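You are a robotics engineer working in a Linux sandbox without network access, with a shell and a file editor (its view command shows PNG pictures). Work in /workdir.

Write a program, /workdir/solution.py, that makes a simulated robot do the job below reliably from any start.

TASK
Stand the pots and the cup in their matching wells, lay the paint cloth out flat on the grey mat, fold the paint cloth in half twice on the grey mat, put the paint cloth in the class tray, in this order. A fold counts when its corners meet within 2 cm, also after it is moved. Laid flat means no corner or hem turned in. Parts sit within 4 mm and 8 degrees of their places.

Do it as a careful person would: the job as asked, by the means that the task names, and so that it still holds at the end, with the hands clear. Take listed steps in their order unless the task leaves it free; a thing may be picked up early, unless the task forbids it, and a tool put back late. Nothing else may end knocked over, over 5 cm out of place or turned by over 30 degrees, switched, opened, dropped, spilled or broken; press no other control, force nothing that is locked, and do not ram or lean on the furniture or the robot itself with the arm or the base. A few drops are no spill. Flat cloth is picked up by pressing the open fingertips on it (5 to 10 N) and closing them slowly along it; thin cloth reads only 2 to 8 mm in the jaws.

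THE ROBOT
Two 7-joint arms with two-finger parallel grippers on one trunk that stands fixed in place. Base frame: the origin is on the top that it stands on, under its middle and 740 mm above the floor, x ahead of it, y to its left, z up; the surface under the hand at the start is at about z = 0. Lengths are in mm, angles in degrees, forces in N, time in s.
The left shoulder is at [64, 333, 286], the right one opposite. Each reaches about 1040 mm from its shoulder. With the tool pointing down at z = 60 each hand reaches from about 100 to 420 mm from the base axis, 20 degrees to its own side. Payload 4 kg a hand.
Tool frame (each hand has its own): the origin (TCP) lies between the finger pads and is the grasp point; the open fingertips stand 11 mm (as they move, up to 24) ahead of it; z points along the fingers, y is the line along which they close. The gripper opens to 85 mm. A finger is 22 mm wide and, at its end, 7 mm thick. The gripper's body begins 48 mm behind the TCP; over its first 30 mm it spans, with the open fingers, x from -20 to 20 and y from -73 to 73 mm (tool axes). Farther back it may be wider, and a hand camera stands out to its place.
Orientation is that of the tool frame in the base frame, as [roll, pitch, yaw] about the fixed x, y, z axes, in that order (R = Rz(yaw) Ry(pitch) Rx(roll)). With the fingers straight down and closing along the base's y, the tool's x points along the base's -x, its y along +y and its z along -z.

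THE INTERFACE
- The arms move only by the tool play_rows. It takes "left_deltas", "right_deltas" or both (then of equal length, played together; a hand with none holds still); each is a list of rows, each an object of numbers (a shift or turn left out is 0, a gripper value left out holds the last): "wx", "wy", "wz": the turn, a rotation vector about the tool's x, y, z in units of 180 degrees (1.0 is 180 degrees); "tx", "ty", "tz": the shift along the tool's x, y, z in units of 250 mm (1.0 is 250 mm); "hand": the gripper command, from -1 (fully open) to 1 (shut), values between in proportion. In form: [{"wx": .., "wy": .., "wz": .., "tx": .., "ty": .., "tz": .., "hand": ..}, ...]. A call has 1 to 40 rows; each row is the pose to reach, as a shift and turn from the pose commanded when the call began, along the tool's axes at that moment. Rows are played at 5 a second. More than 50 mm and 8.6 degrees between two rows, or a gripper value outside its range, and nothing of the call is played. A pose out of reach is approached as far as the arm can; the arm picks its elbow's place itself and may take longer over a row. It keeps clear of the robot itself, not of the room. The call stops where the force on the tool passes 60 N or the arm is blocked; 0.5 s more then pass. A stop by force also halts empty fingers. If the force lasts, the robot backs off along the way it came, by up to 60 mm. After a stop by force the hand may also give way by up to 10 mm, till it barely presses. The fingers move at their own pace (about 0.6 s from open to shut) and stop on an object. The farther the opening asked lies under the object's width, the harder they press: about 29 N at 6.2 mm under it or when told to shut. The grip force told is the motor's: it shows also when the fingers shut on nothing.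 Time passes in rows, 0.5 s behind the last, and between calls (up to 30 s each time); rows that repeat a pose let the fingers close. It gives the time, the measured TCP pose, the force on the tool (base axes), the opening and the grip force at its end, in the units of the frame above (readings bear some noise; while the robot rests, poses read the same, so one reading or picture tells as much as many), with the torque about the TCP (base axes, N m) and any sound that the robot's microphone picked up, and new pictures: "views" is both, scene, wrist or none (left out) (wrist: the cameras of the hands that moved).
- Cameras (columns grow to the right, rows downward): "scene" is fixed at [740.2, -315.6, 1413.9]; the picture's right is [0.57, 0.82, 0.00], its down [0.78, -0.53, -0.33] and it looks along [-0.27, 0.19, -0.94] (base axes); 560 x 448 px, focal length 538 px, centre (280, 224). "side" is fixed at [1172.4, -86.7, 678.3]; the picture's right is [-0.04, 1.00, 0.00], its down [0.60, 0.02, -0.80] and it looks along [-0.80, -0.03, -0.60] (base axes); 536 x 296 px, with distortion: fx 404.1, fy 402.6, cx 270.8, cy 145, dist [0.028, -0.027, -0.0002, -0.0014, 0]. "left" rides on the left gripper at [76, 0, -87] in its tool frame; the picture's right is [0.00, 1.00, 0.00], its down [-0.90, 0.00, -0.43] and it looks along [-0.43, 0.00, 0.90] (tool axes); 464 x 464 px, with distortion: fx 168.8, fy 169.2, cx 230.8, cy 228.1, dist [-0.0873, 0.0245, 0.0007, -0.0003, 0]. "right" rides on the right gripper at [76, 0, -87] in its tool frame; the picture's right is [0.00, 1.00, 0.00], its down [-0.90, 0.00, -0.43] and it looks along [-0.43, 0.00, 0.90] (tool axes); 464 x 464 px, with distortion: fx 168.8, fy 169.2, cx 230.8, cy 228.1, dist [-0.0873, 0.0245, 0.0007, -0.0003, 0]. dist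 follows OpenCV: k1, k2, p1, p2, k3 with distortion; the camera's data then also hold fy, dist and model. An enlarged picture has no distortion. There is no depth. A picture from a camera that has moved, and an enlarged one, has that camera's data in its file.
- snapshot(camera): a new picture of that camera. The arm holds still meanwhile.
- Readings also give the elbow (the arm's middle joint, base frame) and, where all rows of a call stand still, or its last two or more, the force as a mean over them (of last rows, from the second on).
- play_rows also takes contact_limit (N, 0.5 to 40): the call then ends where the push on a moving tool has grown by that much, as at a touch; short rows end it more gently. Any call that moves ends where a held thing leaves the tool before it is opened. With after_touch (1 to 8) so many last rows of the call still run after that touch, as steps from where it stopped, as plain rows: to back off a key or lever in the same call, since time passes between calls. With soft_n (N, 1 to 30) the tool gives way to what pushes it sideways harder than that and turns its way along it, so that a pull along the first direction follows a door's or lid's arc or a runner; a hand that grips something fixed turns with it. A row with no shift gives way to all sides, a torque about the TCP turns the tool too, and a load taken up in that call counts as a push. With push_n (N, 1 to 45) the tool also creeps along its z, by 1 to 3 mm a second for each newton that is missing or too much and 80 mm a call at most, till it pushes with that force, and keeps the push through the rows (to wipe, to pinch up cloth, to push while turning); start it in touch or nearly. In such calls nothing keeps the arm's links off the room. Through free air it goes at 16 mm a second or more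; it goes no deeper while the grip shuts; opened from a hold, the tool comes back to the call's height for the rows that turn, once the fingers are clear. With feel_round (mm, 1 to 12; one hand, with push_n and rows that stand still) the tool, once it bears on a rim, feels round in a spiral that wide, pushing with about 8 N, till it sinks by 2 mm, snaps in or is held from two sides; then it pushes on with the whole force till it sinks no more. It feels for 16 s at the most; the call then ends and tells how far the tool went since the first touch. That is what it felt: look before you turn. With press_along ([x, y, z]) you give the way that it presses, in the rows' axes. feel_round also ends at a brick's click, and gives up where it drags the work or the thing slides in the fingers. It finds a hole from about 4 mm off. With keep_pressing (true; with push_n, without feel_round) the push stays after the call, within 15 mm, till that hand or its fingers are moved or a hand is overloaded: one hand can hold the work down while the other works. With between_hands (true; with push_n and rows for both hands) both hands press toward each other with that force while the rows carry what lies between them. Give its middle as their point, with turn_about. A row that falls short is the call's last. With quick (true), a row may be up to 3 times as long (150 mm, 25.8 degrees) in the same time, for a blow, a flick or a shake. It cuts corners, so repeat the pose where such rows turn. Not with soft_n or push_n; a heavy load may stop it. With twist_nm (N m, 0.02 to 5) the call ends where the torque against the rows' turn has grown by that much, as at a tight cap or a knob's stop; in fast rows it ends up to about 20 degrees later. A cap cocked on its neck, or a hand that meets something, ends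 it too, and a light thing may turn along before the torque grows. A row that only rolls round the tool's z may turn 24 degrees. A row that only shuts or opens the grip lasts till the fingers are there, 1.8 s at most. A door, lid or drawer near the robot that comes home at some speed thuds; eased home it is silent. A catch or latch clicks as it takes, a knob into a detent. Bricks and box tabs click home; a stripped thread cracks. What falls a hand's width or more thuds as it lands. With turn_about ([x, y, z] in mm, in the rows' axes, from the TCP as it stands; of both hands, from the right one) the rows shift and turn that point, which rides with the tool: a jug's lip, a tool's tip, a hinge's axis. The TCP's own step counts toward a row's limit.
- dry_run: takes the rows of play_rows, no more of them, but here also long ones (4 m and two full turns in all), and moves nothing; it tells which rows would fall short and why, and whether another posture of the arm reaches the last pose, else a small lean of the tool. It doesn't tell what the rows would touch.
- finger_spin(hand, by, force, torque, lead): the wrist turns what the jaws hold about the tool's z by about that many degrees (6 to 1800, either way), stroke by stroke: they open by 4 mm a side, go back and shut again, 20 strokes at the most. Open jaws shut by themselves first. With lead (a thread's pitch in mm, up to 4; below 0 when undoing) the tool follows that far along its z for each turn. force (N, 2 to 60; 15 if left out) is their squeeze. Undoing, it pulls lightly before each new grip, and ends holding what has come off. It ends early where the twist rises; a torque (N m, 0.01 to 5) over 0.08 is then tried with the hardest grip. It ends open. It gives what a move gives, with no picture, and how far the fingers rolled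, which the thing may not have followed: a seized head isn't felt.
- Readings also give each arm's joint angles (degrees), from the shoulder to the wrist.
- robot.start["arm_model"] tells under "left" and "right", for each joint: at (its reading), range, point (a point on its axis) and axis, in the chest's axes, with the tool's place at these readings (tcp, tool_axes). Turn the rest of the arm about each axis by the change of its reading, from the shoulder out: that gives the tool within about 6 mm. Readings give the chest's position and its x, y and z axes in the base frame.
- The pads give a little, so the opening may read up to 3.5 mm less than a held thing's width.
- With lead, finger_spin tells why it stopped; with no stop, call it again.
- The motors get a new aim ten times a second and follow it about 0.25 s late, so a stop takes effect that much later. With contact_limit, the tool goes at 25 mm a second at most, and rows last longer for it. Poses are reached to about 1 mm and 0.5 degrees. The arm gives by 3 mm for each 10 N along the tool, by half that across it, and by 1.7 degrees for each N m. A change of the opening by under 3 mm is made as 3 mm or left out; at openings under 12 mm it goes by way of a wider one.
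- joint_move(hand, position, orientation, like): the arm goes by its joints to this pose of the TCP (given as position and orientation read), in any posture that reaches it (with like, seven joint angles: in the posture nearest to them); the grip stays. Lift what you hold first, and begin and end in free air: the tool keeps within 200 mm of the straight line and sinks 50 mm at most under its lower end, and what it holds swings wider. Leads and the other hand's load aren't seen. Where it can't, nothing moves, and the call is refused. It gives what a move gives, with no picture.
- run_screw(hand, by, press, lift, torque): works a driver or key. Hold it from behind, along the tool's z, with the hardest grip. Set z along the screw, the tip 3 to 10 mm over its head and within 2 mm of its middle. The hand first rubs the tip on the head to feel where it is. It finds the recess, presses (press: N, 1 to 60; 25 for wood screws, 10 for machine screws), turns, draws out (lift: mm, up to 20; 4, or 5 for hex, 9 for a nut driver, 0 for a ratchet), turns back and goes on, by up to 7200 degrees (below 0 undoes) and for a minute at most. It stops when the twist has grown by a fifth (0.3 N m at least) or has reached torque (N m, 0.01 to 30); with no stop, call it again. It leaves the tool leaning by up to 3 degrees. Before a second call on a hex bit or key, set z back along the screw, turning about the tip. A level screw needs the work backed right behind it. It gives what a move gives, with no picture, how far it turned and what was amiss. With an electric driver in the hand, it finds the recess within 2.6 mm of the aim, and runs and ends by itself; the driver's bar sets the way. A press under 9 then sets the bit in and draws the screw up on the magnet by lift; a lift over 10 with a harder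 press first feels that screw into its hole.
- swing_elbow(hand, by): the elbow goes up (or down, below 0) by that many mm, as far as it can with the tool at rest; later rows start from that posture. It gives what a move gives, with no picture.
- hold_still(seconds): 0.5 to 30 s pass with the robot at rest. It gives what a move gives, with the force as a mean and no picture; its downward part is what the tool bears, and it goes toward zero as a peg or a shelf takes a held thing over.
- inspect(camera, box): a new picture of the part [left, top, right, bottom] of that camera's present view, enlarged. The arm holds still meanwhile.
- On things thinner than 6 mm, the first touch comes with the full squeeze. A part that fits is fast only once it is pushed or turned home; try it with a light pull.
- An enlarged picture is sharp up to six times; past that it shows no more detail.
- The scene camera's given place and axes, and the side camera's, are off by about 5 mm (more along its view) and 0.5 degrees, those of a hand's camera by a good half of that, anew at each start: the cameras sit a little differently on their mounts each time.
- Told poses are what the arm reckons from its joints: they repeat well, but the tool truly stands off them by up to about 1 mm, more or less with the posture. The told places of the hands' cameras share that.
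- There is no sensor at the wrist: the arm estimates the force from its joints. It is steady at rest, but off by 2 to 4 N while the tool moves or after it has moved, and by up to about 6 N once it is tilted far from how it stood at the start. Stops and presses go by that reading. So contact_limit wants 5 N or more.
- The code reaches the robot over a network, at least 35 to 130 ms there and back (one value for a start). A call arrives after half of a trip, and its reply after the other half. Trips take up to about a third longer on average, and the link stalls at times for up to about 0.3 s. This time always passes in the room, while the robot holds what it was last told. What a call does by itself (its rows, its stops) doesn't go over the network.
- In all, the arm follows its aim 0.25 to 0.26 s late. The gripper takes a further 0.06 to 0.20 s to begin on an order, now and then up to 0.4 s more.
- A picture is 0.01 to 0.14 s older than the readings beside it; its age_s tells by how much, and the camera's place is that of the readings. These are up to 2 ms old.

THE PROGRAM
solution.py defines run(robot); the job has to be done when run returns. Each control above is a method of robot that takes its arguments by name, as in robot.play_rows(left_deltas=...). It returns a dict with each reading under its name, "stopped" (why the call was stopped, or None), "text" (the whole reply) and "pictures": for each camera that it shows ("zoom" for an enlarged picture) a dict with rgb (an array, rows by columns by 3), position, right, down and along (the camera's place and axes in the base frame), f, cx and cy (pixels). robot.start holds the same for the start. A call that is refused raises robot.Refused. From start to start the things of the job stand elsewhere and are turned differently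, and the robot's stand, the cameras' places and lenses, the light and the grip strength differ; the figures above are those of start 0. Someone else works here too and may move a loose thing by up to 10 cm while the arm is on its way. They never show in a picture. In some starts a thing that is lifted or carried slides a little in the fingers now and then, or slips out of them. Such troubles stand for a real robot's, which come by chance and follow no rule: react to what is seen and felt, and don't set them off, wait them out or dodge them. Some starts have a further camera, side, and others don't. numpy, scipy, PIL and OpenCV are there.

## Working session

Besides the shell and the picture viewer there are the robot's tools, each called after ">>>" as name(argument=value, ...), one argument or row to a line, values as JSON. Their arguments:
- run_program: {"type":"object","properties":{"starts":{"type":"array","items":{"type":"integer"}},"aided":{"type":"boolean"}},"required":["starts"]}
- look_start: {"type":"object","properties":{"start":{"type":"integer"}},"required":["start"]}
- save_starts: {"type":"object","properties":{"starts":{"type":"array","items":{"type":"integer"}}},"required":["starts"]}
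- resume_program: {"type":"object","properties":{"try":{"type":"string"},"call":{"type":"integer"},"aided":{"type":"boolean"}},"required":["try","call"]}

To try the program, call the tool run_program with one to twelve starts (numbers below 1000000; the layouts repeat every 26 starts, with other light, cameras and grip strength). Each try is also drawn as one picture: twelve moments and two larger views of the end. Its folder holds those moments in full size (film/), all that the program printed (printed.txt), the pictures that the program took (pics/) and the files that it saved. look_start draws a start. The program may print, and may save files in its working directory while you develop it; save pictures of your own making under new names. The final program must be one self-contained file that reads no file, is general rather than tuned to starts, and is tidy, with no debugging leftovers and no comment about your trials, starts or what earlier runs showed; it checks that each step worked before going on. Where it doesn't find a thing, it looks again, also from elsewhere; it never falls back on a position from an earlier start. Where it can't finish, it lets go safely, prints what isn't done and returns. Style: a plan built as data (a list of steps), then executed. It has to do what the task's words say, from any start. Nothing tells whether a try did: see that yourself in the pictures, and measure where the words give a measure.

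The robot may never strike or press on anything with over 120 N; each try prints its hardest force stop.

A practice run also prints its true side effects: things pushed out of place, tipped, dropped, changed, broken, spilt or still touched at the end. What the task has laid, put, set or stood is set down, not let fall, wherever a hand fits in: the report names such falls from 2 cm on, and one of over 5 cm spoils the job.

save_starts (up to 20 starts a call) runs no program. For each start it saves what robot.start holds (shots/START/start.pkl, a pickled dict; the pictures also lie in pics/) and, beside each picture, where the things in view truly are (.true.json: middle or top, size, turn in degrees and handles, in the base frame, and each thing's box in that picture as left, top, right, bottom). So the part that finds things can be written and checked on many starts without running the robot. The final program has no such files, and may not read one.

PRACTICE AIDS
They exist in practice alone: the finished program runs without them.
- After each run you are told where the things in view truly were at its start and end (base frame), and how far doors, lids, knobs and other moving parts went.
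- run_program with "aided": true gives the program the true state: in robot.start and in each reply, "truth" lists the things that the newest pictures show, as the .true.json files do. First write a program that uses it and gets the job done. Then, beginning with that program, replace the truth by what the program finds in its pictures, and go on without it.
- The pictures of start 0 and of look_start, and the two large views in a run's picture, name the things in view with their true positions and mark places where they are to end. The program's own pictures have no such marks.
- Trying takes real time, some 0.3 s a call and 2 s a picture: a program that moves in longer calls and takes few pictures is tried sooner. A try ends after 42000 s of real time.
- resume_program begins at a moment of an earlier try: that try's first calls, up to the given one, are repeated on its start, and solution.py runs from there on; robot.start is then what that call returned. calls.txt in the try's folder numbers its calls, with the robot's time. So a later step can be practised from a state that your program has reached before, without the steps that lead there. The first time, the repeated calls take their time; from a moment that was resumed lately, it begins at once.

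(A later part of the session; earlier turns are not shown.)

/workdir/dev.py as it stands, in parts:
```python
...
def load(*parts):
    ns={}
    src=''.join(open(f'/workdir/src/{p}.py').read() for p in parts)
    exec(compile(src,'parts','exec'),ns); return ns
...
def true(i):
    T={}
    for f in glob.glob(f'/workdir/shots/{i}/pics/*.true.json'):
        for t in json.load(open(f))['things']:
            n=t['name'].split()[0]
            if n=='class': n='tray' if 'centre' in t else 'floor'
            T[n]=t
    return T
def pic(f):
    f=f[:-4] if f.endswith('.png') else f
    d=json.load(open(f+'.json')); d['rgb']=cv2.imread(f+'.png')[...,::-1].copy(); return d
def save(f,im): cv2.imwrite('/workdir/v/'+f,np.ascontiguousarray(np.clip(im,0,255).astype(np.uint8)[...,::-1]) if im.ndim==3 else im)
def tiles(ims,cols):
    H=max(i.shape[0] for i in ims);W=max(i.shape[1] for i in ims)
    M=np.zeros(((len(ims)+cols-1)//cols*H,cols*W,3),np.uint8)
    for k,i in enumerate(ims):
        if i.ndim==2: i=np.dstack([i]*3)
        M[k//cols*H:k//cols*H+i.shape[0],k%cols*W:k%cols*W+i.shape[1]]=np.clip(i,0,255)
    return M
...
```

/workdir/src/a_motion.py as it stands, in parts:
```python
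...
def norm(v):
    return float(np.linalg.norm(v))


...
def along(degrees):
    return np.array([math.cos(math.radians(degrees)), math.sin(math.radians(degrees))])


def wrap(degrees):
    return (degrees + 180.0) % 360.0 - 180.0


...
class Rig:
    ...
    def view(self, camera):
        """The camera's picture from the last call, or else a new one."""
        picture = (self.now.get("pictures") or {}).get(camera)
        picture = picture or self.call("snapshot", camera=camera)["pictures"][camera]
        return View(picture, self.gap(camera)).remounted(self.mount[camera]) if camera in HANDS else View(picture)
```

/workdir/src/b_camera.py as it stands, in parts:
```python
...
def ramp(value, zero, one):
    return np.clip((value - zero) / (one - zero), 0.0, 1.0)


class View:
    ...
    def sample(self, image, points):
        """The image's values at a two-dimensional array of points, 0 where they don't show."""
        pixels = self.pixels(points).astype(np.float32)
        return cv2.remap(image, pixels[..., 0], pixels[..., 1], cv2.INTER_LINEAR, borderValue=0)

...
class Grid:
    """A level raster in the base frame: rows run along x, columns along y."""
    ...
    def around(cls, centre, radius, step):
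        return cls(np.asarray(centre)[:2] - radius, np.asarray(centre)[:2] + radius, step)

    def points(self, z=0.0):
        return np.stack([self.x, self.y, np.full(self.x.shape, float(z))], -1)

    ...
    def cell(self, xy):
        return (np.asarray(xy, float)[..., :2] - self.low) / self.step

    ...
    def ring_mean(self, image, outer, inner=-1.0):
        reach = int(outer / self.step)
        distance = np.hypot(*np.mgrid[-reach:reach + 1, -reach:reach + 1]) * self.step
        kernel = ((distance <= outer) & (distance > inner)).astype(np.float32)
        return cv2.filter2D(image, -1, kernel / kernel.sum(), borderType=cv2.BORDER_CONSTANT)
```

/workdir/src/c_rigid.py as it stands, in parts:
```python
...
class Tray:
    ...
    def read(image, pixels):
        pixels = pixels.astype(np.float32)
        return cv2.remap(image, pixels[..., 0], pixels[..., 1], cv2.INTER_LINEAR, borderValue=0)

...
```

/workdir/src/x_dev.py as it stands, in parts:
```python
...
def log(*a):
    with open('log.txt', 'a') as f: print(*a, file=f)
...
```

```bash
cd /workdir; cat > cd.py <<'E'
import glob,re,numpy as np,dev
def looks(runs):
    out=[]
    for run in runs:
      for d in sorted(glob.glob(f'/workdir/runs/{run}_start*'),key=lambda d:int(d.split('start')[1])):
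        L=open(d+'/log.txt').read(); ls=re.findall(r"LOOK (\w+).*\n.*?'centre': (\[.*?\]).*own_corners': (\[\[.*?\]\]).*?'lies_open': ([\d.]+)",L)
        for f,(tag,c,C,o) in zip(sorted(glob.glob(d+'/pics/*_zoom.png')),ls):
            out.append(dict(f=f,tag=tag,c=np.array(eval(c)),C=np.array(eval(C)),open=float(o),start=int(d.split('start')[1]),run=run))
    return out
E
cat > t12.py <<'E'
import dev,cd,numpy as np,cv2
from scipy import ndimage
ns=dev.load('a_motion','b_camera')
seen=set()
for L in cd.looks(['014','019']):
    if L['tag']!='pass1' : continue
    v=ns['View'](dev.pic(L['f'])); m=np.array(dev.true(L['start']%26)['grey']['top'])
    G=ns['Grid']((m[0]-250,m[1]-330),(m[0]+450,m[1]+270),1.5); P=G.points(1)
    rgb=v.sample(v.rgb,P)+6; ok=v.sample(v.clear,P)>.99
    l=np.log(rgb); r=l[...,0]-l[...,1]; b=l[...,2]-l[...,1]; g=l[...,1]
    red=(r>0.5)&ok; d=ndimage.distance_transform_edt(~red)*1.5
    ring=(d>4)&(d<10)&ok
    c=[np.median(x[ring]) for x in (r,b,g)]
    def st(M): 
        M=M&ok
        return [round(float(np.median(x[M])-k),2) for x,k in zip((r,b,g),c)] if M.sum()>20 else None
    X,Y=G.x-m[0],G.y-m[1]
    print(L['start'],v.rgb.shape,np.round(c,2),'red',st(red),'mat',st((abs(X)<240)&(abs(Y)<260)&(d>100)),'wood',st((X>258)&(X<278)&(abs(Y)<230)),'floor',st((X>300)&(X<400)&(abs(Y)<230)))
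E
python3 t12.py
```

```text
0 (464, 464, 3) [ 0.02 -0.12  5.39] red [0.7, -0.04, -0.75] mat [-0.07, 0.18, -0.45] wood [0.2, -0.25, -0.48] floor [0.21, -0.1, -0.55]
3 (464, 464, 3) [ 0.04 -0.12  5.3 ] red [0.72, -0.04, -0.78] mat [-0.07, 0.18, -0.46] wood [0.2, -0.25, -0.47] floor [0.2, -0.09, -0.54]
5 (464, 464, 3) [ 0.03 -0.14  5.18] red [0.71, -0.04, -0.77] mat [-0.07, 0.18, -0.47] wood [0.2, -0.25, -0.48] floor [0.19, -0.1, -0.56]
8 (464, 464, 3) [ 0.01 -0.13  5.07] red [0.72, -0.04, -0.77] mat [-0.07, 0.18, -0.5] wood [0.21, -0.25, -0.47] floor [0.21, -0.1, -0.51]
9 (464, 464, 3) [ 0.03 -0.14  5.34] red [0.7, -0.04, -0.77] mat [-0.07, 0.18, -0.51] wood [0.2, -0.25, -0.46] floor [0.2, -0.1, -0.55]
10 (464, 464, 3) [ 0.03 -0.13  5.25] red [0.72, -0.04, -0.78] mat [-0.07, 0.18, -0.46] wood [0.21, -0.25, -0.49] floor [0.2, -0.1, -0.53]
12 (464, 464, 3) [ 0.02 -0.1   5.27] red [0.71, -0.03, -0.76] mat [-0.08, 0.18, -0.45] wood [0.2, -0.24, -0.49] floor [0.2, -0.09, -0.53]
13 (464, 464, 3) [ 0.02 -0.14  5.15] red [0.72, -0.05, -0.77] mat [-0.07, 0.17, -0.59] wood [0.2, -0.27, -0.46] floor [0.2, -0.11, -0.52]
22 (464, 464, 3) [-0.   -0.08  5.32] red [0.69, -0.03, -0.69] mat [-0.08, 0.17, -0.35] wood [0.17, -0.25, -0.39] floor [0.17, -0.11, -0.48]
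23 (464, 464, 3) [ 0.01 -0.14  5.25] red [0.69, -0.04, -0.73] mat [-0.07, 0.18, -0.45] wood [0.2, -0.25, -0.45] floor [0.2, -0.1, -0.49]
25 (464, 464, 3) [ 0.03 -0.15  5.29] red [0.7, -0.04, -0.72] mat [-0.08, 0.18, -0.4] wood [0.19, -0.25, -0.43] floor [0.2, -0.09, -0.55]
29 (464, 464, 3) [ 0.   -0.09  5.2 ] red [0.69, -0.05, -1.05] mat [-0.1, 0.18, -0.43] wood [0.17, -0.25, -0.36] floor [0.17, -0.1, -0.43]
30 (464, 464, 3) [-0.01 -0.11  5.22] red [0.7, -0.04, -0.78] mat [-0.08, 0.18, -0.57] wood [0.21, -0.25, -0.46] floor [0.19, -0.1, -0.52]
31 (464, 464, 3) [ 0.03 -0.15  5.26] red [0.7, -0.05, -0.76] mat [-0.07, 0.18, -0.49] wood [0.2, -0.24, -0.47] floor [0.2, -0.08, -0.59]
34 (464, 464, 3) [ 0.01 -0.09  5.32] red [0.72, -0.03, -0.77] mat [-0.07, 0.18, -0.51] wood [0.2, -0.26, -0.47] floor [0.19, -0.1, -0.5]
36 (464, 464, 3) [ 0.   -0.1   5.32] red [0.73, -0.04, -0.8] mat [-0.08, 0.18, -0.5] wood [0.2, -0.24, -0.46] floor [0.19, -0.09, -0.52]
38 (464, 464, 3) [ 0.02 -0.1   5.09] red [0.71, -0.03, -0.76] mat [-0.08, 0.18, -0.39] wood [0.18, -0.24, -0.35] floor [0.17, -0.1, -0.4]
39 (464, 464, 3) [ 0.04 -0.14  5.2 ] red [0.7, -0.05, -0.76] mat [-0.08, 0.18, -0.52] wood [0.19, -0.26, -0.43] floor [0.19, -0.1, -0.5]
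49 (464, 464, 3) [ 0.04 -0.12  5.2 ] red [0.7, -0.04, -0.71] mat [-0.08, 0.18, -0.32] wood [0.2, -0.25, -0.38] floor [0.2, -0.09, -0.39]
51 (464, 464, 3) [ 0.04 -0.14  5.42] red [0.67, -0.05, -0.74] mat [-0.08, 0.17, -0.52] wood [0.19, -0.25, -0.46] floor [0.19, -0.11, -0.55]
52 (464, 464, 3) [ 0.04 -0.14  5.25] red [0.7, -0.05, -0.74] mat [-0.07, 0.18, -0.52] wood [0.2, -0.25, -0.47] floor [0.21, -0.1, -0.56]
53 (464, 464, 3) [-0.   -0.08  5.4 ] red [0.68, -0.03, -0.74] mat [-0.08, 0.18, -0.52] wood [0.18, -0.24, -0.4] floor [0.18, -0.09, -0.48]
```

```bash
cd /workdir; mv src/f_hands.py src/old_f_hands2.txt; cat > src/f_sight.py <<'E'

LONG, SHORT = 391.0, 272.0
STRIPES = (26.0, 41.5)


def spots(firsts, seconds):
    return np.array(list(itertools.product(firsts, seconds)), float)


class Corner(collections.namedtuple("Corner", "xy course side score tip")):
    """A corner of the cloth. Its long hem runs along course; its short hem goes off to the left (side 1) or right."""

    def place(self, on_long, on_short):
        return self.xy + on_long * along(self.course) + on_short * along(self.course + 90 * self.side)


class ClothSight:
    """What one picture shows of the cloth, on a level raster."""

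    STRIPE_RUN = np.arange(4, 80, 8)
    LOOKS_OF_CORNER = (("plain", spots((4, 11, 18), STRIPE_RUN[2:])),
                       ("red", spots(STRIPES, STRIPE_RUN)),
                       ("plain", spots((33.7, 50), STRIPE_RUN)),
                       ("bare", spots((-4, -9), np.arange(-4, 80, 8))),
                       ("bare", spots(np.arange(-4, 54, 8), (-4, -9))))
    TIP = spots((4, 8), (4, 8))

    def __init__(self, view, centre, radius=330.0, height=1.0):
        self.grid = grid = Grid.around(centre, radius, 1.5)
        points = grid.points(height)
        self.seen = view.sample(view.clear, points) > 0.99
        r, g, b = np.log(view.sample(cv2.GaussianBlur(view.rgb, (0, 0), 0.5), points) + 6.0).transpose(2, 0, 1)
        tones = np.stack([r - g, b - g, g])
        printed = self.seen & (tones[0] > 0.52) & (np.abs(tones[1] + 0.16) < 0.16)
        from_print = ndimage.distance_transform_edt(~printed) * grid.step
        beside = self.seen & (from_print > 3) & (from_print < 9) & (np.abs(tones[0]) < 0.14) & (tones[1] < -0.02)
        beige = np.median(tones[:, beside], axis=1) if beside.sum() > 60 else (0.02, -0.12, np.percentile(g, 97))
        red, blue, light = tones - np.reshape(beige, (3, 1, 1))
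        hue = np.maximum.reduce([blue / 0.18, (blue + 0.057 * red) / -0.24, red / -0.15, red / 0.16 * (from_print > 5)])
        dark = ramp(light + 1.08 * np.maximum(red, 0) * (from_print <= 5), 0.0, -0.45)
        bare = ramp(0.65 * hue + 0.35 * dark, 0.3, 0.7)
        self.blue, self.light = blue, light
        self.maps = {"cloth": (1 - bare) * self.seen, "bare": bare * self.seen}
        self.maps["red"] = self.maps["cloth"] * ramp(red, 0.15, 0.5)
        self.maps["plain"] = self.maps["cloth"] - self.maps["red"]

    def values(self, kind, xy):
        cells = np.moveaxis(self.grid.cell(xy), -1, 0)
        return ndimage.map_coordinates(self.maps[kind], cells, order=1)

    @functools.cached_property
    def patch(self):
        """The raster cells of the one patch of cloth that bears the most print."""
        solid = ndimage.binary_opening(self.maps["cloth"] > 0.5, iterations=3)
        labels, count = ndimage.label(solid)
        weights = ndimage.sum(self.maps["red"] * ndimage.binary_dilation(self.maps["plain"] > 0.8, iterations=3) + 0.02,
                              labels, np.arange(1, count + 1))
        if count == 0 or weights.max() < 80:
            return np.zeros_like(solid)
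        return ndimage.binary_fill_holes(labels == 1 + np.argmax(weights))

    @property
    def centre(self):
        return self.grid.place(np.argwhere(self.patch).mean(axis=0)) if self.patch.any() else None

    def likeness(self, xy, course, side):
        """How well each part of a corner's pattern matches, for arrays of places and courses."""
        turn = np.radians(course)[..., None, None]
        ahead = np.concatenate([np.cos(turn), np.sin(turn)], -1)
        aside = side * np.concatenate([-np.sin(turn), np.cos(turn)], -1)
        return np.array([self.values(kind, xy[..., None, :] + at[:, :1] * ahead + at[:, 1:] * aside).mean(axis=-1)
                         for kind, at in self.LOOKS_OF_CORNER + (("plain", self.TIP),)])

    def corner_near(self, xy, course, side):
        def misfit(trial):
            parts = self.likeness(trial[:2], trial[2], side)
            edges = self.values("cloth", [Corner(trial[:2], trial[2], side, 0, 0).place(*at) for at in hems])
            return -parts[:5].sum() - 0.3 * parts[5] + 0.5 * np.abs(edges - 0.5).mean()

        hems = np.vstack([spots([0], range(24, 70, 9)), spots(range(24, 58, 6), [0])])
        first = np.array([*xy, course])
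        best = optimize.minimize(misfit, first, method="Nelder-Mead", options={
            "initial_simplex": first + np.vstack([np.zeros(3), 3 * np.eye(3)]), "xatol": 0.2, "fatol": 0.003}).x
        parts = self.likeness(best[:2], best[2], side)
        return Corner(best[:2], wrap(best[2]), side, float(parts[:5].prod() ** 0.5), float(parts[5]))

    @functools.cached_property
    def corners(self):
        """The corners that lie open with nothing around them, the clearest first."""
        share = self.grid.ring_mean(self.patch.astype(np.float32), 30)
        outside = ndimage.distance_transform_edt(~self.patch) * self.grid.step
        places = self.grid.place(2 * np.argwhere(((share > 0.1) & (share < 0.36) & (outside < 16))[::2, ::2]))
        courses = np.arange(0.0, 360.0, 6.0)
        found = []
        for side in (1, -1):
            scores = self.likeness(places[:, None], courses[None], side)[:5].prod(axis=0)
            while scores.size and scores.max() > 0.1:
                place, course = np.unravel_index(np.argmax(scores), scores.shape)
                found.append(self.corner_near(places[place], courses[course], side))
                scores[np.linalg.norm(places - places[place], axis=1) < 35] = 0
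        return sorted(found, key=lambda corner: -corner.score)
E
cat > t13.py <<'E'
import dev,cd,numpy as np,cv2,sys,time,re,os
ns=dev.load('a_motion','b_camera','f_sight')
def draw(S,v,C,c,label,R=250,sc=0.55):
    G=S.grid; im=v.sample(v.rgb,G.points(1)).astype(np.uint8)
    im=np.ascontiguousarray(im)
    cs,_=cv2.findContours(S.patch.astype(np.uint8),cv2.RETR_EXTERNAL,cv2.CHAIN_APPROX_NONE); cv2.drawContours(im,cs,-1,(0,0,0),1)
    px=lambda p:tuple(int(round(x)) for x in G.cell(p)[::-1])
    for k in S.corners:
        col=(0,255,0) if k.score>0.6 else (255,160,0)
        cv2.line(im,px(k.xy),px(k.place(55,0)),col,2); cv2.line(im,px(k.xy),px(k.place(0,80)),col,2)
    if C is not None:
      for k,p in enumerate(C): cv2.circle(im,px(p),5,[(0,255,0),(0,255,255),(0,0,255),(255,0,255)][k],1)
    m=int((G.x.shape[0]-2*R/1.5)/2); im=im[m:-m,m:-m][::-1,::-1]
    im=cv2.resize(im,None,fx=sc,fy=sc,interpolation=cv2.INTER_AREA)
    cv2.putText(im,label+' '+' '.join('%.0f'%(k.score*100) for k in S.corners),(2,11),0,0.38,(255,255,0),1)
    return im
if __name__=='__main__':
  ims=[]
  for L in cd.looks(sys.argv[1].split(',')):
    if not re.match(sys.argv[2],L['tag']): continue
    v=ns['View'](dev.pic(L['f'])); t=time.time(); S=ns['ClothSight'](v,L['c']); K=S.corners
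    print(L['start'],L['tag'],'%.1fs'%(time.time()-t),[(int(np.argmin(np.linalg.norm(L['C'][:,:2]-k.xy,axis=1))),round(float(np.min(np.linalg.norm(L['C'][:,:2]-k.xy,axis=1)))),k.side,round(k.score,2),round(k.tip,1)) for k in K])
    ims.append(draw(S,v,L['C'],L['c'],f"{L['start']}{L['tag'][-1]}"))
  dev.save('a.png',dev.tiles(ims,8))
E
python3 t13.py 014,019 'kite|pass0'
```

```text
0 kite 0.7s [(0, 140, 1, 0.75, 0.0), (2, 53, -1, 0.53, 0.2), (0, 66, -1, 0.46, 0.0), (1, 6, -1, 0.4, 1.0)]
0 pass0 0.8s [(1, 99, -1, 0.6, 0.0), (3, 119, 1, 0.59, 0.0), (0, 8, -1, 0.55, 1.0), (3, 6, -1, 0.42, 1.0), (2, 119, -1, 0.42, 1.0), (1, 7, -1, 0.4, 0.9), (3, 122, -1, 0.38, 0.0), (3, 14, 1, 0.37, 0.7), (0, 65, 1, 0.36, 0.0), (2, 90, 1, 0.36, 0.0)]
2 kite 0.8s [(1, 6, -1, 0.94, 1.0), (2, 63, 1, 0.65, 0.9), (2, 84, -1, 0.43, 0.0), (1, 67, 1, 0.41, 0.0), (1, 10, 1, 0.36, 0.8), (2, 63, 1, 0.36, 0.0), (2, 61, -1, 0.34, 0.9), (1, 37, -1, 0.33, 0.0)]
2 pass0 0.4s [(0, 1, 1, 0.95, 1.0), (0, 97, -1, 0.72, 0.0), (0, 67, -1, 0.43, 0.9), (0, 3, -1, 0.32, 1.0)]
3 kite 1.0s [(1, 7, -1, 0.78, 1.0), (1, 123, 1, 0.68, 0.0), (3, 38, -1, 0.61, 0.0), (2, 148, -1, 0.54, 0.0), (3, 36, 1, 0.54, 0.0), (0, 7, 1, 0.49, 0.9), (0, 74, -1, 0.48, 0.0), (3, 81, 1, 0.46, 0.0), (2, 40, -1, 0.42, 0.0), (2, 42, 1, 0.41, 0.0), (1, 103, -1, 0.38, 0.0), (0, 41, -1, 0.37, 0.0), (0, 108, -1, 0.37, 0.0), (3, 31, -1, 0.35, 0.4), (3, 26, 1, 0.34, 0.9), (1, 77, 1, 0.34, 1.0), (3, 100, -1, 0.32, 0.5)]
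3 pass0 1.0s [(0, 4, 1, 1.0, 1.0), (1, 3, -1, 0.98, 1.0), (1, 120, 1, 0.62, 0.2), (2, 144, -1, 0.56, 0.0), (0, 70, -1, 0.46, 0.0), (1, 65, 1, 0.41, 0.8), (2, 39, -1, 0.4, 0.0), (1, 18, 1, 0.37, 0.0), (1, 71, 1, 0.35, 0.0), (3, 68, -1, 0.35, 1.0), (1, 119, -1, 0.33, 0.0), (3, 37, -1, 0.25, 1.0), (0, 5, -1, 0.21, 1.0)]
5 kite 1.0s [(1, 5, -1, 0.98, 1.0), (3, 16, -1, 0.65, 0.0), (2, 134, 1, 0.62, 0.3), (3, 93, 1, 0.58, 0.0), (2, 135, -1, 0.55, 0.0), (3, 54, 1, 0.42, 0.0), (2, 132, -1, 0.37, 0.0), (1, 8, 1, 0.37, 0.9), (1, 118, 1, 0.37, 0.0), (3, 26, -1, 0.36, 0.0), (3, 10, 1, 0.34, 0.5), (3, 108, 1, 0.33, 0.0), (2, 46, 1, 0.3, 1.0)]
5 pass0 1.1s [(0, 0, 1, 0.99, 1.0), (1, 6, -1, 0.87, 1.0), (1, 78, 1, 0.86, 0.0), (0, 66, -1, 0.44, 0.0), (1, 64, 1, 0.43, 0.0), (1, 31, -1, 0.35, 0.0), (3, 34, -1, 0.34, 1.0), (0, 2, -1, 0.25, 1.0), (1, 5, 1, 0.24, 1.0)]
8 kite 0.9s [(0, 68, 1, 0.86, 1.0), (3, 32, -1, 0.84, 0.0), (1, 8, 1, 0.54, 1.0), (1, 62, -1, 0.53, 0.8), (3, 38, 1, 0.5, 0.0), (3, 54, -1, 0.49, 1.0), (3, 8, -1, 0.4, 0.0), (3, 4, 1, 0.39, 0.4), (0, 79, 1, 0.36, 0.0), (0, 70, -1, 0.35, 0.0), (2, 37, 1, 0.33, 0.2)]
8 pass0 1.0s [(2, 7, -1, 1.0, 1.0), (0, 6, 1, 0.99, 1.0), (1, 5, 1, 0.67, 1.0), (1, 63, -1, 0.49, 0.0), (3, 54, -1, 0.45, 1.0), (0, 65, -1, 0.41, 0.0), (1, 91, 1, 0.4, 1.0), (0, 7, -1, 0.37, 1.0), (3, 115, 1, 0.36, 0.0), (2, 10, 1, 0.35, 0.9), (1, 49, 1, 0.33, 1.0), (1, 115, -1, 0.32, 1.0), (2, 62, 1, 0.21, 1.0)]
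9 kite 0.7s [(1, 5, -1, 0.6, 1.0), (2, 83, 1, 0.56, 0.0), (3, 83, -1, 0.38, 0.0), (3, 91, -1, 0.37, 0.0), (2, 95, -1, 0.35, 1.0), (2, 83, -1, 0.34, 0.0)]
9 pass0 0.9s [(1, 4, -1, 1.0, 1.0), (3, 16, -1, 0.76, 0.0), (2, 110, 1, 0.68, 0.0), (2, 97, -1, 0.52, 0.0), (3, 68, 1, 0.47, 0.0), (1, 64, 1, 0.46, 0.0), (1, 76, 1, 0.46, 0.9), (0, 42, 1, 0.4, 0.2), (1, 89, -1, 0.39, 1.0), (1, 46, -1, 0.35, 1.0), (1, 6, 1, 0.34, 1.0), (3, 10, 1, 0.24, 0.4)]
10 kite 1.0s [(1, 5, -1, 0.68, 1.0), (2, 68, 1, 0.61, 1.0), (3, 25, -1, 0.53, 0.0), (2, 97, -1, 0.45, 0.0), (2, 44, 1, 0.45, 0.3), (1, 65, 1, 0.39, 0.0), (2, 68, -1, 0.36, 1.0), (3, 57, 1, 0.36, 0.0), (1, 10, 1, 0.34, 1.0), (3, 19, 1, 0.34, 0.5), (1, 53, 1, 0.31, 0.0), (1, 37, -1, 0.28, 1.0), (3, 23, -1, 0.28, 0.0)]
10 pass0 1.2s [(0, 4, 1, 0.99, 1.0), (1, 4, -1, 0.98, 1.0), (1, 124, 1, 0.9, 0.0), (0, 105, -1, 0.55, 0.4), (0, 64, -1, 0.46, 0.0), (3, 112, -1, 0.43, 0.9), (1, 69, 1, 0.42, 0.9), (1, 4, 1, 0.38, 1.0), (1, 112, -1, 0.34, 0.0), (0, 4, -1, 0.24, 1.0)]
12 kite 0.4s [(2, 116, -1, 0.47, 0.0), (2, 121, 1, 0.4, 0.0), (3, 98, -1, 0.38, 0.7)]
12 pass0 0.9s [(1, 6, -1, 1.0, 1.0), (1, 133, 1, 0.73, 0.2), (3, 42, -1, 0.64, 1.0), (3, 87, -1, 0.54, 0.0), (0, 10, 1, 0.54, 1.0), (0, 61, -1, 0.51, 0.2), (1, 72, 1, 0.47, 0.0), (1, 93, 1, 0.4, 1.0), (1, 7, 1, 0.32, 1.0)]
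13 kite 1.0s [(2, 2, -1, 0.89, 1.0), (3, 56, -1, 0.69, 0.0), (3, 113, 1, 0.68, 0.0), (3, 17, 1, 0.61, 0.6), (1, 127, -1, 0.54, 0.0), (1, 89, 1, 0.51, 0.9), (1, 1, -1, 0.48, 1.0), (1, 72, 1, 0.45, 0.0), (1, 86, -1, 0.39, 0.9), (3, 19, 1, 0.37, 0.0), (3, 22, -1, 0.36, 0.0), (3, 86, 1, 0.35, 0.0), (3, 86, -1, 0.34, 0.0), (1, 15, 1, 0.32, 0.0), (2, 70, 1, 0.28, 1.0), (2, 6, 1, 0.27, 1.0)]
13 pass0 1.1s [(0, 5, 1, 0.84, 1.0), (2, 2, -1, 0.76, 0.9), (3, 31, -1, 0.74, 0.0), (3, 9, -1, 0.54, 1.0), (1, 43, 1, 0.52, 1.0), (3, 38, 1, 0.51, 0.0), (3, 58, -1, 0.5, 1.0), (1, 101, -1, 0.47, 0.0), (0, 63, -1, 0.44, 0.0), (2, 28, -1, 0.4, 0.6), (1, 46, -1, 0.4, 0.0), (3, 5, 1, 0.38, 1.0), (0, 29, 1, 0.36, 0.4), (3, 125, 1, 0.35, 0.0), (1, 15, -1, 0.35, 0.0), (1, 14, 1, 0.34, 0.3), (0, 4, -1, 0.33, 0.9), (2, 24, 1, 0.32, 0.0)]
22 kite 1.0s [(1, 5, -1, 0.99, 1.0), (3, 3, -1, 0.91, 0.5), (2, 75, 1, 0.81, 1.0), (0, 100, 1, 0.57, 0.0), (3, 82, 1, 0.48, 0.5), (2, 97, -1, 0.47, 0.0), (0, 117, 1, 0.46, 0.5), (3, 40, -1, 0.44, 1.0), (0, 83, 1, 0.42, 0.0), (3, 64, 1, 0.42, 0.8), (3, 30, -1, 0.41, 0.0), (3, 27, 1, 0.39, 0.0), (3, 83, -1, 0.36, 0.6), (2, 80, -1, 0.35, 0.9), (1, 63, 1, 0.3, 1.0), (1, 3, 1, 0.15, 1.0)]
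22 pass0 1.0s [(2, 4, 1, 0.99, 1.0), (3, 16, -1, 0.82, 0.0), (3, 76, 1, 0.8, 0.0), (1, 110, -1, 0.55, 1.0), (1, 73, -1, 0.48, 1.0), (2, 63, -1, 0.43, 0.0), (3, 76, 1, 0.39, 0.0), (1, 193, -1, 0.38, 0.0), (3, 1, 1, 0.35, 0.7), (2, 4, -1, 0.34, 1.0)]
23 kite 1.0s [(1, 9, -1, 0.86, 1.0), (3, 22, -1, 0.84, 0.0), (0, 114, 1, 0.58, 0.0), (1, 133, 1, 0.55, 0.3), (2, 152, -1, 0.55, 0.0), (3, 49, 1, 0.54, 0.0), (3, 43, -1, 0.45, 1.0), (1, 112, 1, 0.43, 0.0), (2, 31, -1, 0.42, 0.7), (3, 17, -1, 0.4, 0.0), (1, 121, -1, 0.39, 0.0), (3, 10, 1, 0.35, 1.0), (1, 12, 1, 0.34, 0.7), (0, 84, 1, 0.33, 0.0), (2, 22, 1, 0.31, 0.7)]
23 pass0 1.0s [(0, 6, -1, 0.81, 1.0), (2, 79, -1, 0.69, 0.0), (1, 74, 1, 0.65, 0.0), (1, 17, -1, 0.65, 0.0), (3, 18, -1, 0.57, 0.0), (3, 81, 1, 0.55, 0.0), (3, 51, 1, 0.49, 0.0), (1, 115, -1, 0.49, 0.0), (0, 73, 1, 0.46, 0.0), (3, 10, 1, 0.37, 0.7), (3, 56, -1, 0.37, 0.0), (1, 19, 1, 0.36, 0.0), (0, 2, 1, 0.36, 0.8), (1, 34, -1, 0.35, 0.0), (1, 58, 1, 0.34, 0.0)]
25 kite 0.8s [(2, 11, 1, 0.86, 1.0), (1, 60, -1, 0.61, 0.4), (2, 63, -1, 0.43, 0.0), (2, 10, -1, 0.35, 1.0)]
25 pass0 0.9s [(2, 5, -1, 0.94, 1.0), (3, 25, 1, 0.66, 0.0), (3, 77, -1, 0.62, 0.0), (3, 117, 1, 0.62, 0.0), (3, 31, 1, 0.42, 0.3), (2, 64, 1, 0.37, 0.7), (3, 54, -1, 0.37, 0.0), (1, 99, 1, 0.36, 0.0), (1, 103, -1, 0.35, 0.0), (1, 59, 1, 0.35, 1.0), (2, 4, 1, 0.33, 1.0), (3, 19, -1, 0.3, 1.0)]
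29 kite 0.8s [(1, 21, -1, 0.99, 0.0), (2, 78, 1, 0.95, 1.0), (3, 81, -1, 0.45, 0.0), (3, 84, 1, 0.36, 0.0), (2, 78, -1, 0.36, 0.8), (1, 19, 1, 0.35, 0.1), (0, 78, -1, 0.34, 0.0), (1, 60, 1, 0.3, 1.0), (2, 85, -1, 0.24, 1.0)]
29 pass0 0.8s [(0, 7, 1, 0.67, 1.0), (3, 29, 1, 0.56, 0.5), (3, 105, 1, 0.44, 0.0), (2, 18, -1, 0.35, 0.8)]
30 kite 0.8s [(1, 3, -1, 0.85, 1.0), (2, 68, 1, 0.66, 1.0), (3, 64, -1, 0.49, 0.0), (2, 90, -1, 0.43, 0.0), (1, 73, 1, 0.41, 0.0), (0, 109, -1, 0.41, 1.0), (3, 79, 1, 0.39, 0.0), (2, 66, 1, 0.37, 1.0), (1, 56, -1, 0.35, 1.0), (1, 6, 1, 0.35, 0.6), (3, 53, 1, 0.34, 0.8), (2, 69, -1, 0.33, 1.0)]
30 pass0 0.9s [(1, 22, -1, 0.74, 0.0), (1, 84, 1, 0.63, 0.0), (3, 18, -1, 0.57, 0.0), (0, 20, 1, 0.46, 0.0), (3, 63, 1, 0.41, 0.0), (1, 34, -1, 0.41, 0.0), (0, 104, 1, 0.39, 0.0), (2, 141, -1, 0.36, 0.0), (1, 28, 1, 0.33, 0.5), (1, 56, 1, 0.27, 1.0)]
31 kite 1.0s [(1, 5, -1, 0.98, 1.0), (2, 131, 1, 0.61, 0.6), (3, 7, -1, 0.55, 1.0), (2, 136, -1, 0.54, 0.0), (3, 77, 1, 0.42, 0.0), (2, 59, 1, 0.4, 0.0), (2, 128, -1, 0.39, 0.0), (2, 122, 1, 0.38, 0.0), (1, 12, 1, 0.36, 0.6)]
31 pass0 1.1s [(0, 6, 1, 0.99, 1.0), (1, 80, 1, 0.91, 0.0), (1, 3, -1, 0.86, 0.9), (3, 42, -1, 0.49, 1.0), (0, 69, -1, 0.44, 0.0), (1, 67, 1, 0.42, 0.0), (1, 59, -1, 0.37, 0.0), (1, 3, 1, 0.33, 1.0), (0, 7, -1, 0.25, 1.0)]
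34 kite 0.8s [(1, 22, -1, 0.97, 1.0), (2, 101, 1, 0.79, 0.0), (3, 62, -1, 0.48, 0.0), (0, 48, 1, 0.44, 0.0), (1, 71, 1, 0.43, 0.0), (0, 29, 1, 0.41, 0.0), (3, 82, 1, 0.38, 0.0), (3, 19, -1, 0.36, 0.0), (0, 89, -1, 0.36, 0.0), (3, 22, -1, 0.36, 0.0), (1, 24, 1, 0.29, 1.0)]
34 pass0 1.1s [(0, 4, 1, 0.99, 1.0), (3, 83, -1, 0.72, 0.0), (3, 19, -1, 0.71, 0.0), (0, 106, -1, 0.55, 0.7), (0, 64, -1, 0.44, 0.0), (0, 6, -1, 0.35, 1.0), (3, 15, 1, 0.28, 0.0)]
36 kite 0.8s [(2, 22, -1, 0.58, 0.0), (1, 86, -1, 0.53, 0.0), (1, 76, 1, 0.51, 1.0), (0, 72, -1, 0.43, 1.0), (2, 64, -1, 0.38, 0.0), (0, 55, 1, 0.37, 0.0), (1, 80, -1, 0.36, 1.0), (2, 57, -1, 0.34, 0.0), (1, 64, 1, 0.32, 0.5)]
36 pass0 0.8s [(0, 1, 1, 1.0, 1.0), (3, 89, -1, 0.85, 0.4), (2, 100, 1, 0.74, 1.0), (2, 127, -1, 0.51, 0.0), (2, 107, -1, 0.35, 0.6), (0, 5, -1, 0.35, 1.0), (0, 67, -1, 0.3, 1.0)]
38 kite 0.8s [(1, 5, -1, 0.9, 1.0), (2, 14, 1, 0.57, 1.0), (2, 52, 1, 0.55, 0.8), (2, 72, -1, 0.44, 0.0), (1, 65, 1, 0.43, 0.0), (2, 25, -1, 0.34, 0.2), (3, 48, 1, 0.34, 0.0), (1, 18, 1, 0.33, 0.0)]
38 pass0 0.7s [(0, 8, 1, 0.88, 1.0), (2, 3, -1, 0.54, 0.0), (1, 3, -1, 0.47, 0.7), (0, 62, -1, 0.45, 0.3), (0, 101, -1, 0.44, 0.6), (2, 29, -1, 0.4, 0.0), (2, 94, 1, 0.37, 0.2), (0, 20, -1, 0.34, 0.0)]
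39 kite 0.8s [(1, 3, -1, 0.82, 1.0), (1, 142, 1, 0.52, 0.0), (1, 70, 1, 0.45, 0.0), (1, 100, 1, 0.44, 0.5), (3, 58, -1, 0.39, 0.0), (1, 65, -1, 0.38, 0.0), (3, 61, 1, 0.37, 0.2), (2, 115, 1, 0.36, 0.0), (0, 28, -1, 0.34, 0.0), (1, 17, 1, 0.32, 0.2)]
39 pass0 0.8s [(1, 36, -1, 0.83, 0.0), (1, 80, 1, 0.75, 0.0), (1, 39, -1, 0.48, 0.0), (0, 25, -1, 0.43, 0.9), (2, 155, -1, 0.41, 0.0), (1, 52, 1, 0.39, 0.0), (2, 138, 1, 0.36, 1.0), (1, 39, 1, 0.34, 0.2), (3, 92, -1, 0.34, 0.2), (0, 34, 1, 0.27, 0.2), (3, 90, 1, 0.23, 0.2)]
49 kite 0.8s [(1, 4, -1, 1.0, 1.0), (2, 121, 1, 0.73, 0.0), (3, 7, -1, 0.63, 1.0), (1, 127, 1, 0.45, 1.0), (0, 77, 1, 0.43, 0.0), (1, 71, 1, 0.42, 0.0), (1, 86, 1, 0.35, 1.0), (3, 117, 1, 0.35, 0.0), (1, 5, 1, 0.35, 1.0), (3, 90, -1, 0.33, 0.8)]
49 pass0 0.9s [(2, 5, 1, 0.98, 1.0), (1, 8, -1, 0.91, 1.0), (1, 54, -1, 0.45, 0.9), (1, 96, 1, 0.42, 1.0), (2, 75, 1, 0.41, 1.0), (3, 8, -1, 0.41, 1.0), (1, 67, 1, 0.41, 0.0), (2, 6, -1, 0.38, 0.4), (2, 80, -1, 0.35, 1.0), (1, 12, 1, 0.32, 0.0), (2, 69, -1, 0.3, 1.0)]
51 kite 0.7s [(1, 9, -1, 0.96, 1.0), (1, 92, 1, 0.56, 0.1), (3, 22, -1, 0.46, 0.0), (1, 72, 1, 0.42, 0.0), (0, 49, -1, 0.38, 1.0), (2, 120, 1, 0.37, 0.0), (1, 6, 1, 0.33, 1.0)]
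51 pass0 0.8s [(0, 10, 1, 0.95, 1.0), (1, 106, 1, 0.78, 0.0), (0, 88, -1, 0.61, 0.0), (1, 97, -1, 0.54, 0.0), (1, 100, 1, 0.47, 0.0), (1, 89, -1, 0.47, 0.0), (3, 14, -1, 0.43, 0.0), (3, 75, 1, 0.41, 0.0), (3, 104, -1, 0.38, 0.0), (1, 101, -1, 0.36, 0.0), (1, 103, 1, 0.36, 0.0), (0, 14, -1, 0.34, 0.0), (0, 70, -1, 0.29, 1.0)]
52 kite 0.8s [(1, 31, -1, 0.99, 0.0), (2, 98, 1, 0.89, 0.0), (2, 86, 1, 0.47, 0.0), (3, 50, -1, 0.46, 0.1), (1, 55, 1, 0.42, 0.0), (0, 80, -1, 0.41, 0.0), (0, 105, 1, 0.38, 0.1), (1, 32, 1, 0.37, 0.0), (1, 33, -1, 0.35, 1.0), (1, 87, 1, 0.34, 0.0)]
52 pass0 0.9s [(3, 13, -1, 0.83, 0.0), (3, 12, -1, 0.8, 0.0), (0, 7, 1, 0.6, 1.0), (1, 29, -1, 0.54, 0.3), (0, 65, -1, 0.45, 0.0), (1, 94, 1, 0.43, 0.0), (1, 81, 1, 0.4, 0.0), (0, 24, 1, 0.37, 0.0), (0, 72, -1, 0.37, 0.0), (3, 71, 1, 0.34, 0.0), (0, 8, -1, 0.33, 1.0), (1, 34, 1, 0.33, 0.2), (3, 55, 1, 0.32, 0.0), (1, 29, 1, 0.28, 1.0)]
53 kite 0.8s [(1, 4, -1, 0.99, 1.0), (2, 130, 1, 0.73, 0.1), (3, 74, -1, 0.57, 0.0), (1, 118, 1, 0.48, 1.0), (0, 36, 1, 0.45, 0.0), (0, 36, -1, 0.43, 0.0), (3, 86, 1, 0.37, 0.0), (0, 56, 1, 0.35, 0.0), (1, 6, 1, 0.32, 1.0)]
53 pass0 0.9s [(0, 41, -1, 0.91, 1.0), (2, 72, 1, 0.51, 0.4), (0, 35, -1, 0.49, 0.0), (2, 91, 1, 0.48, 0.0), (1, 25, -1, 0.46, 0.6), (1, 28, -1, 0.37, 0.3), (1, 33, 1, 0.37, 0.0), (3, 32, 1, 0.36, 0.2), (1, 60, 1, 0.34, 0.0), (0, 33, 1, 0.34, 0.0), (2, 120, 1, 0.33, 0.0)]
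```

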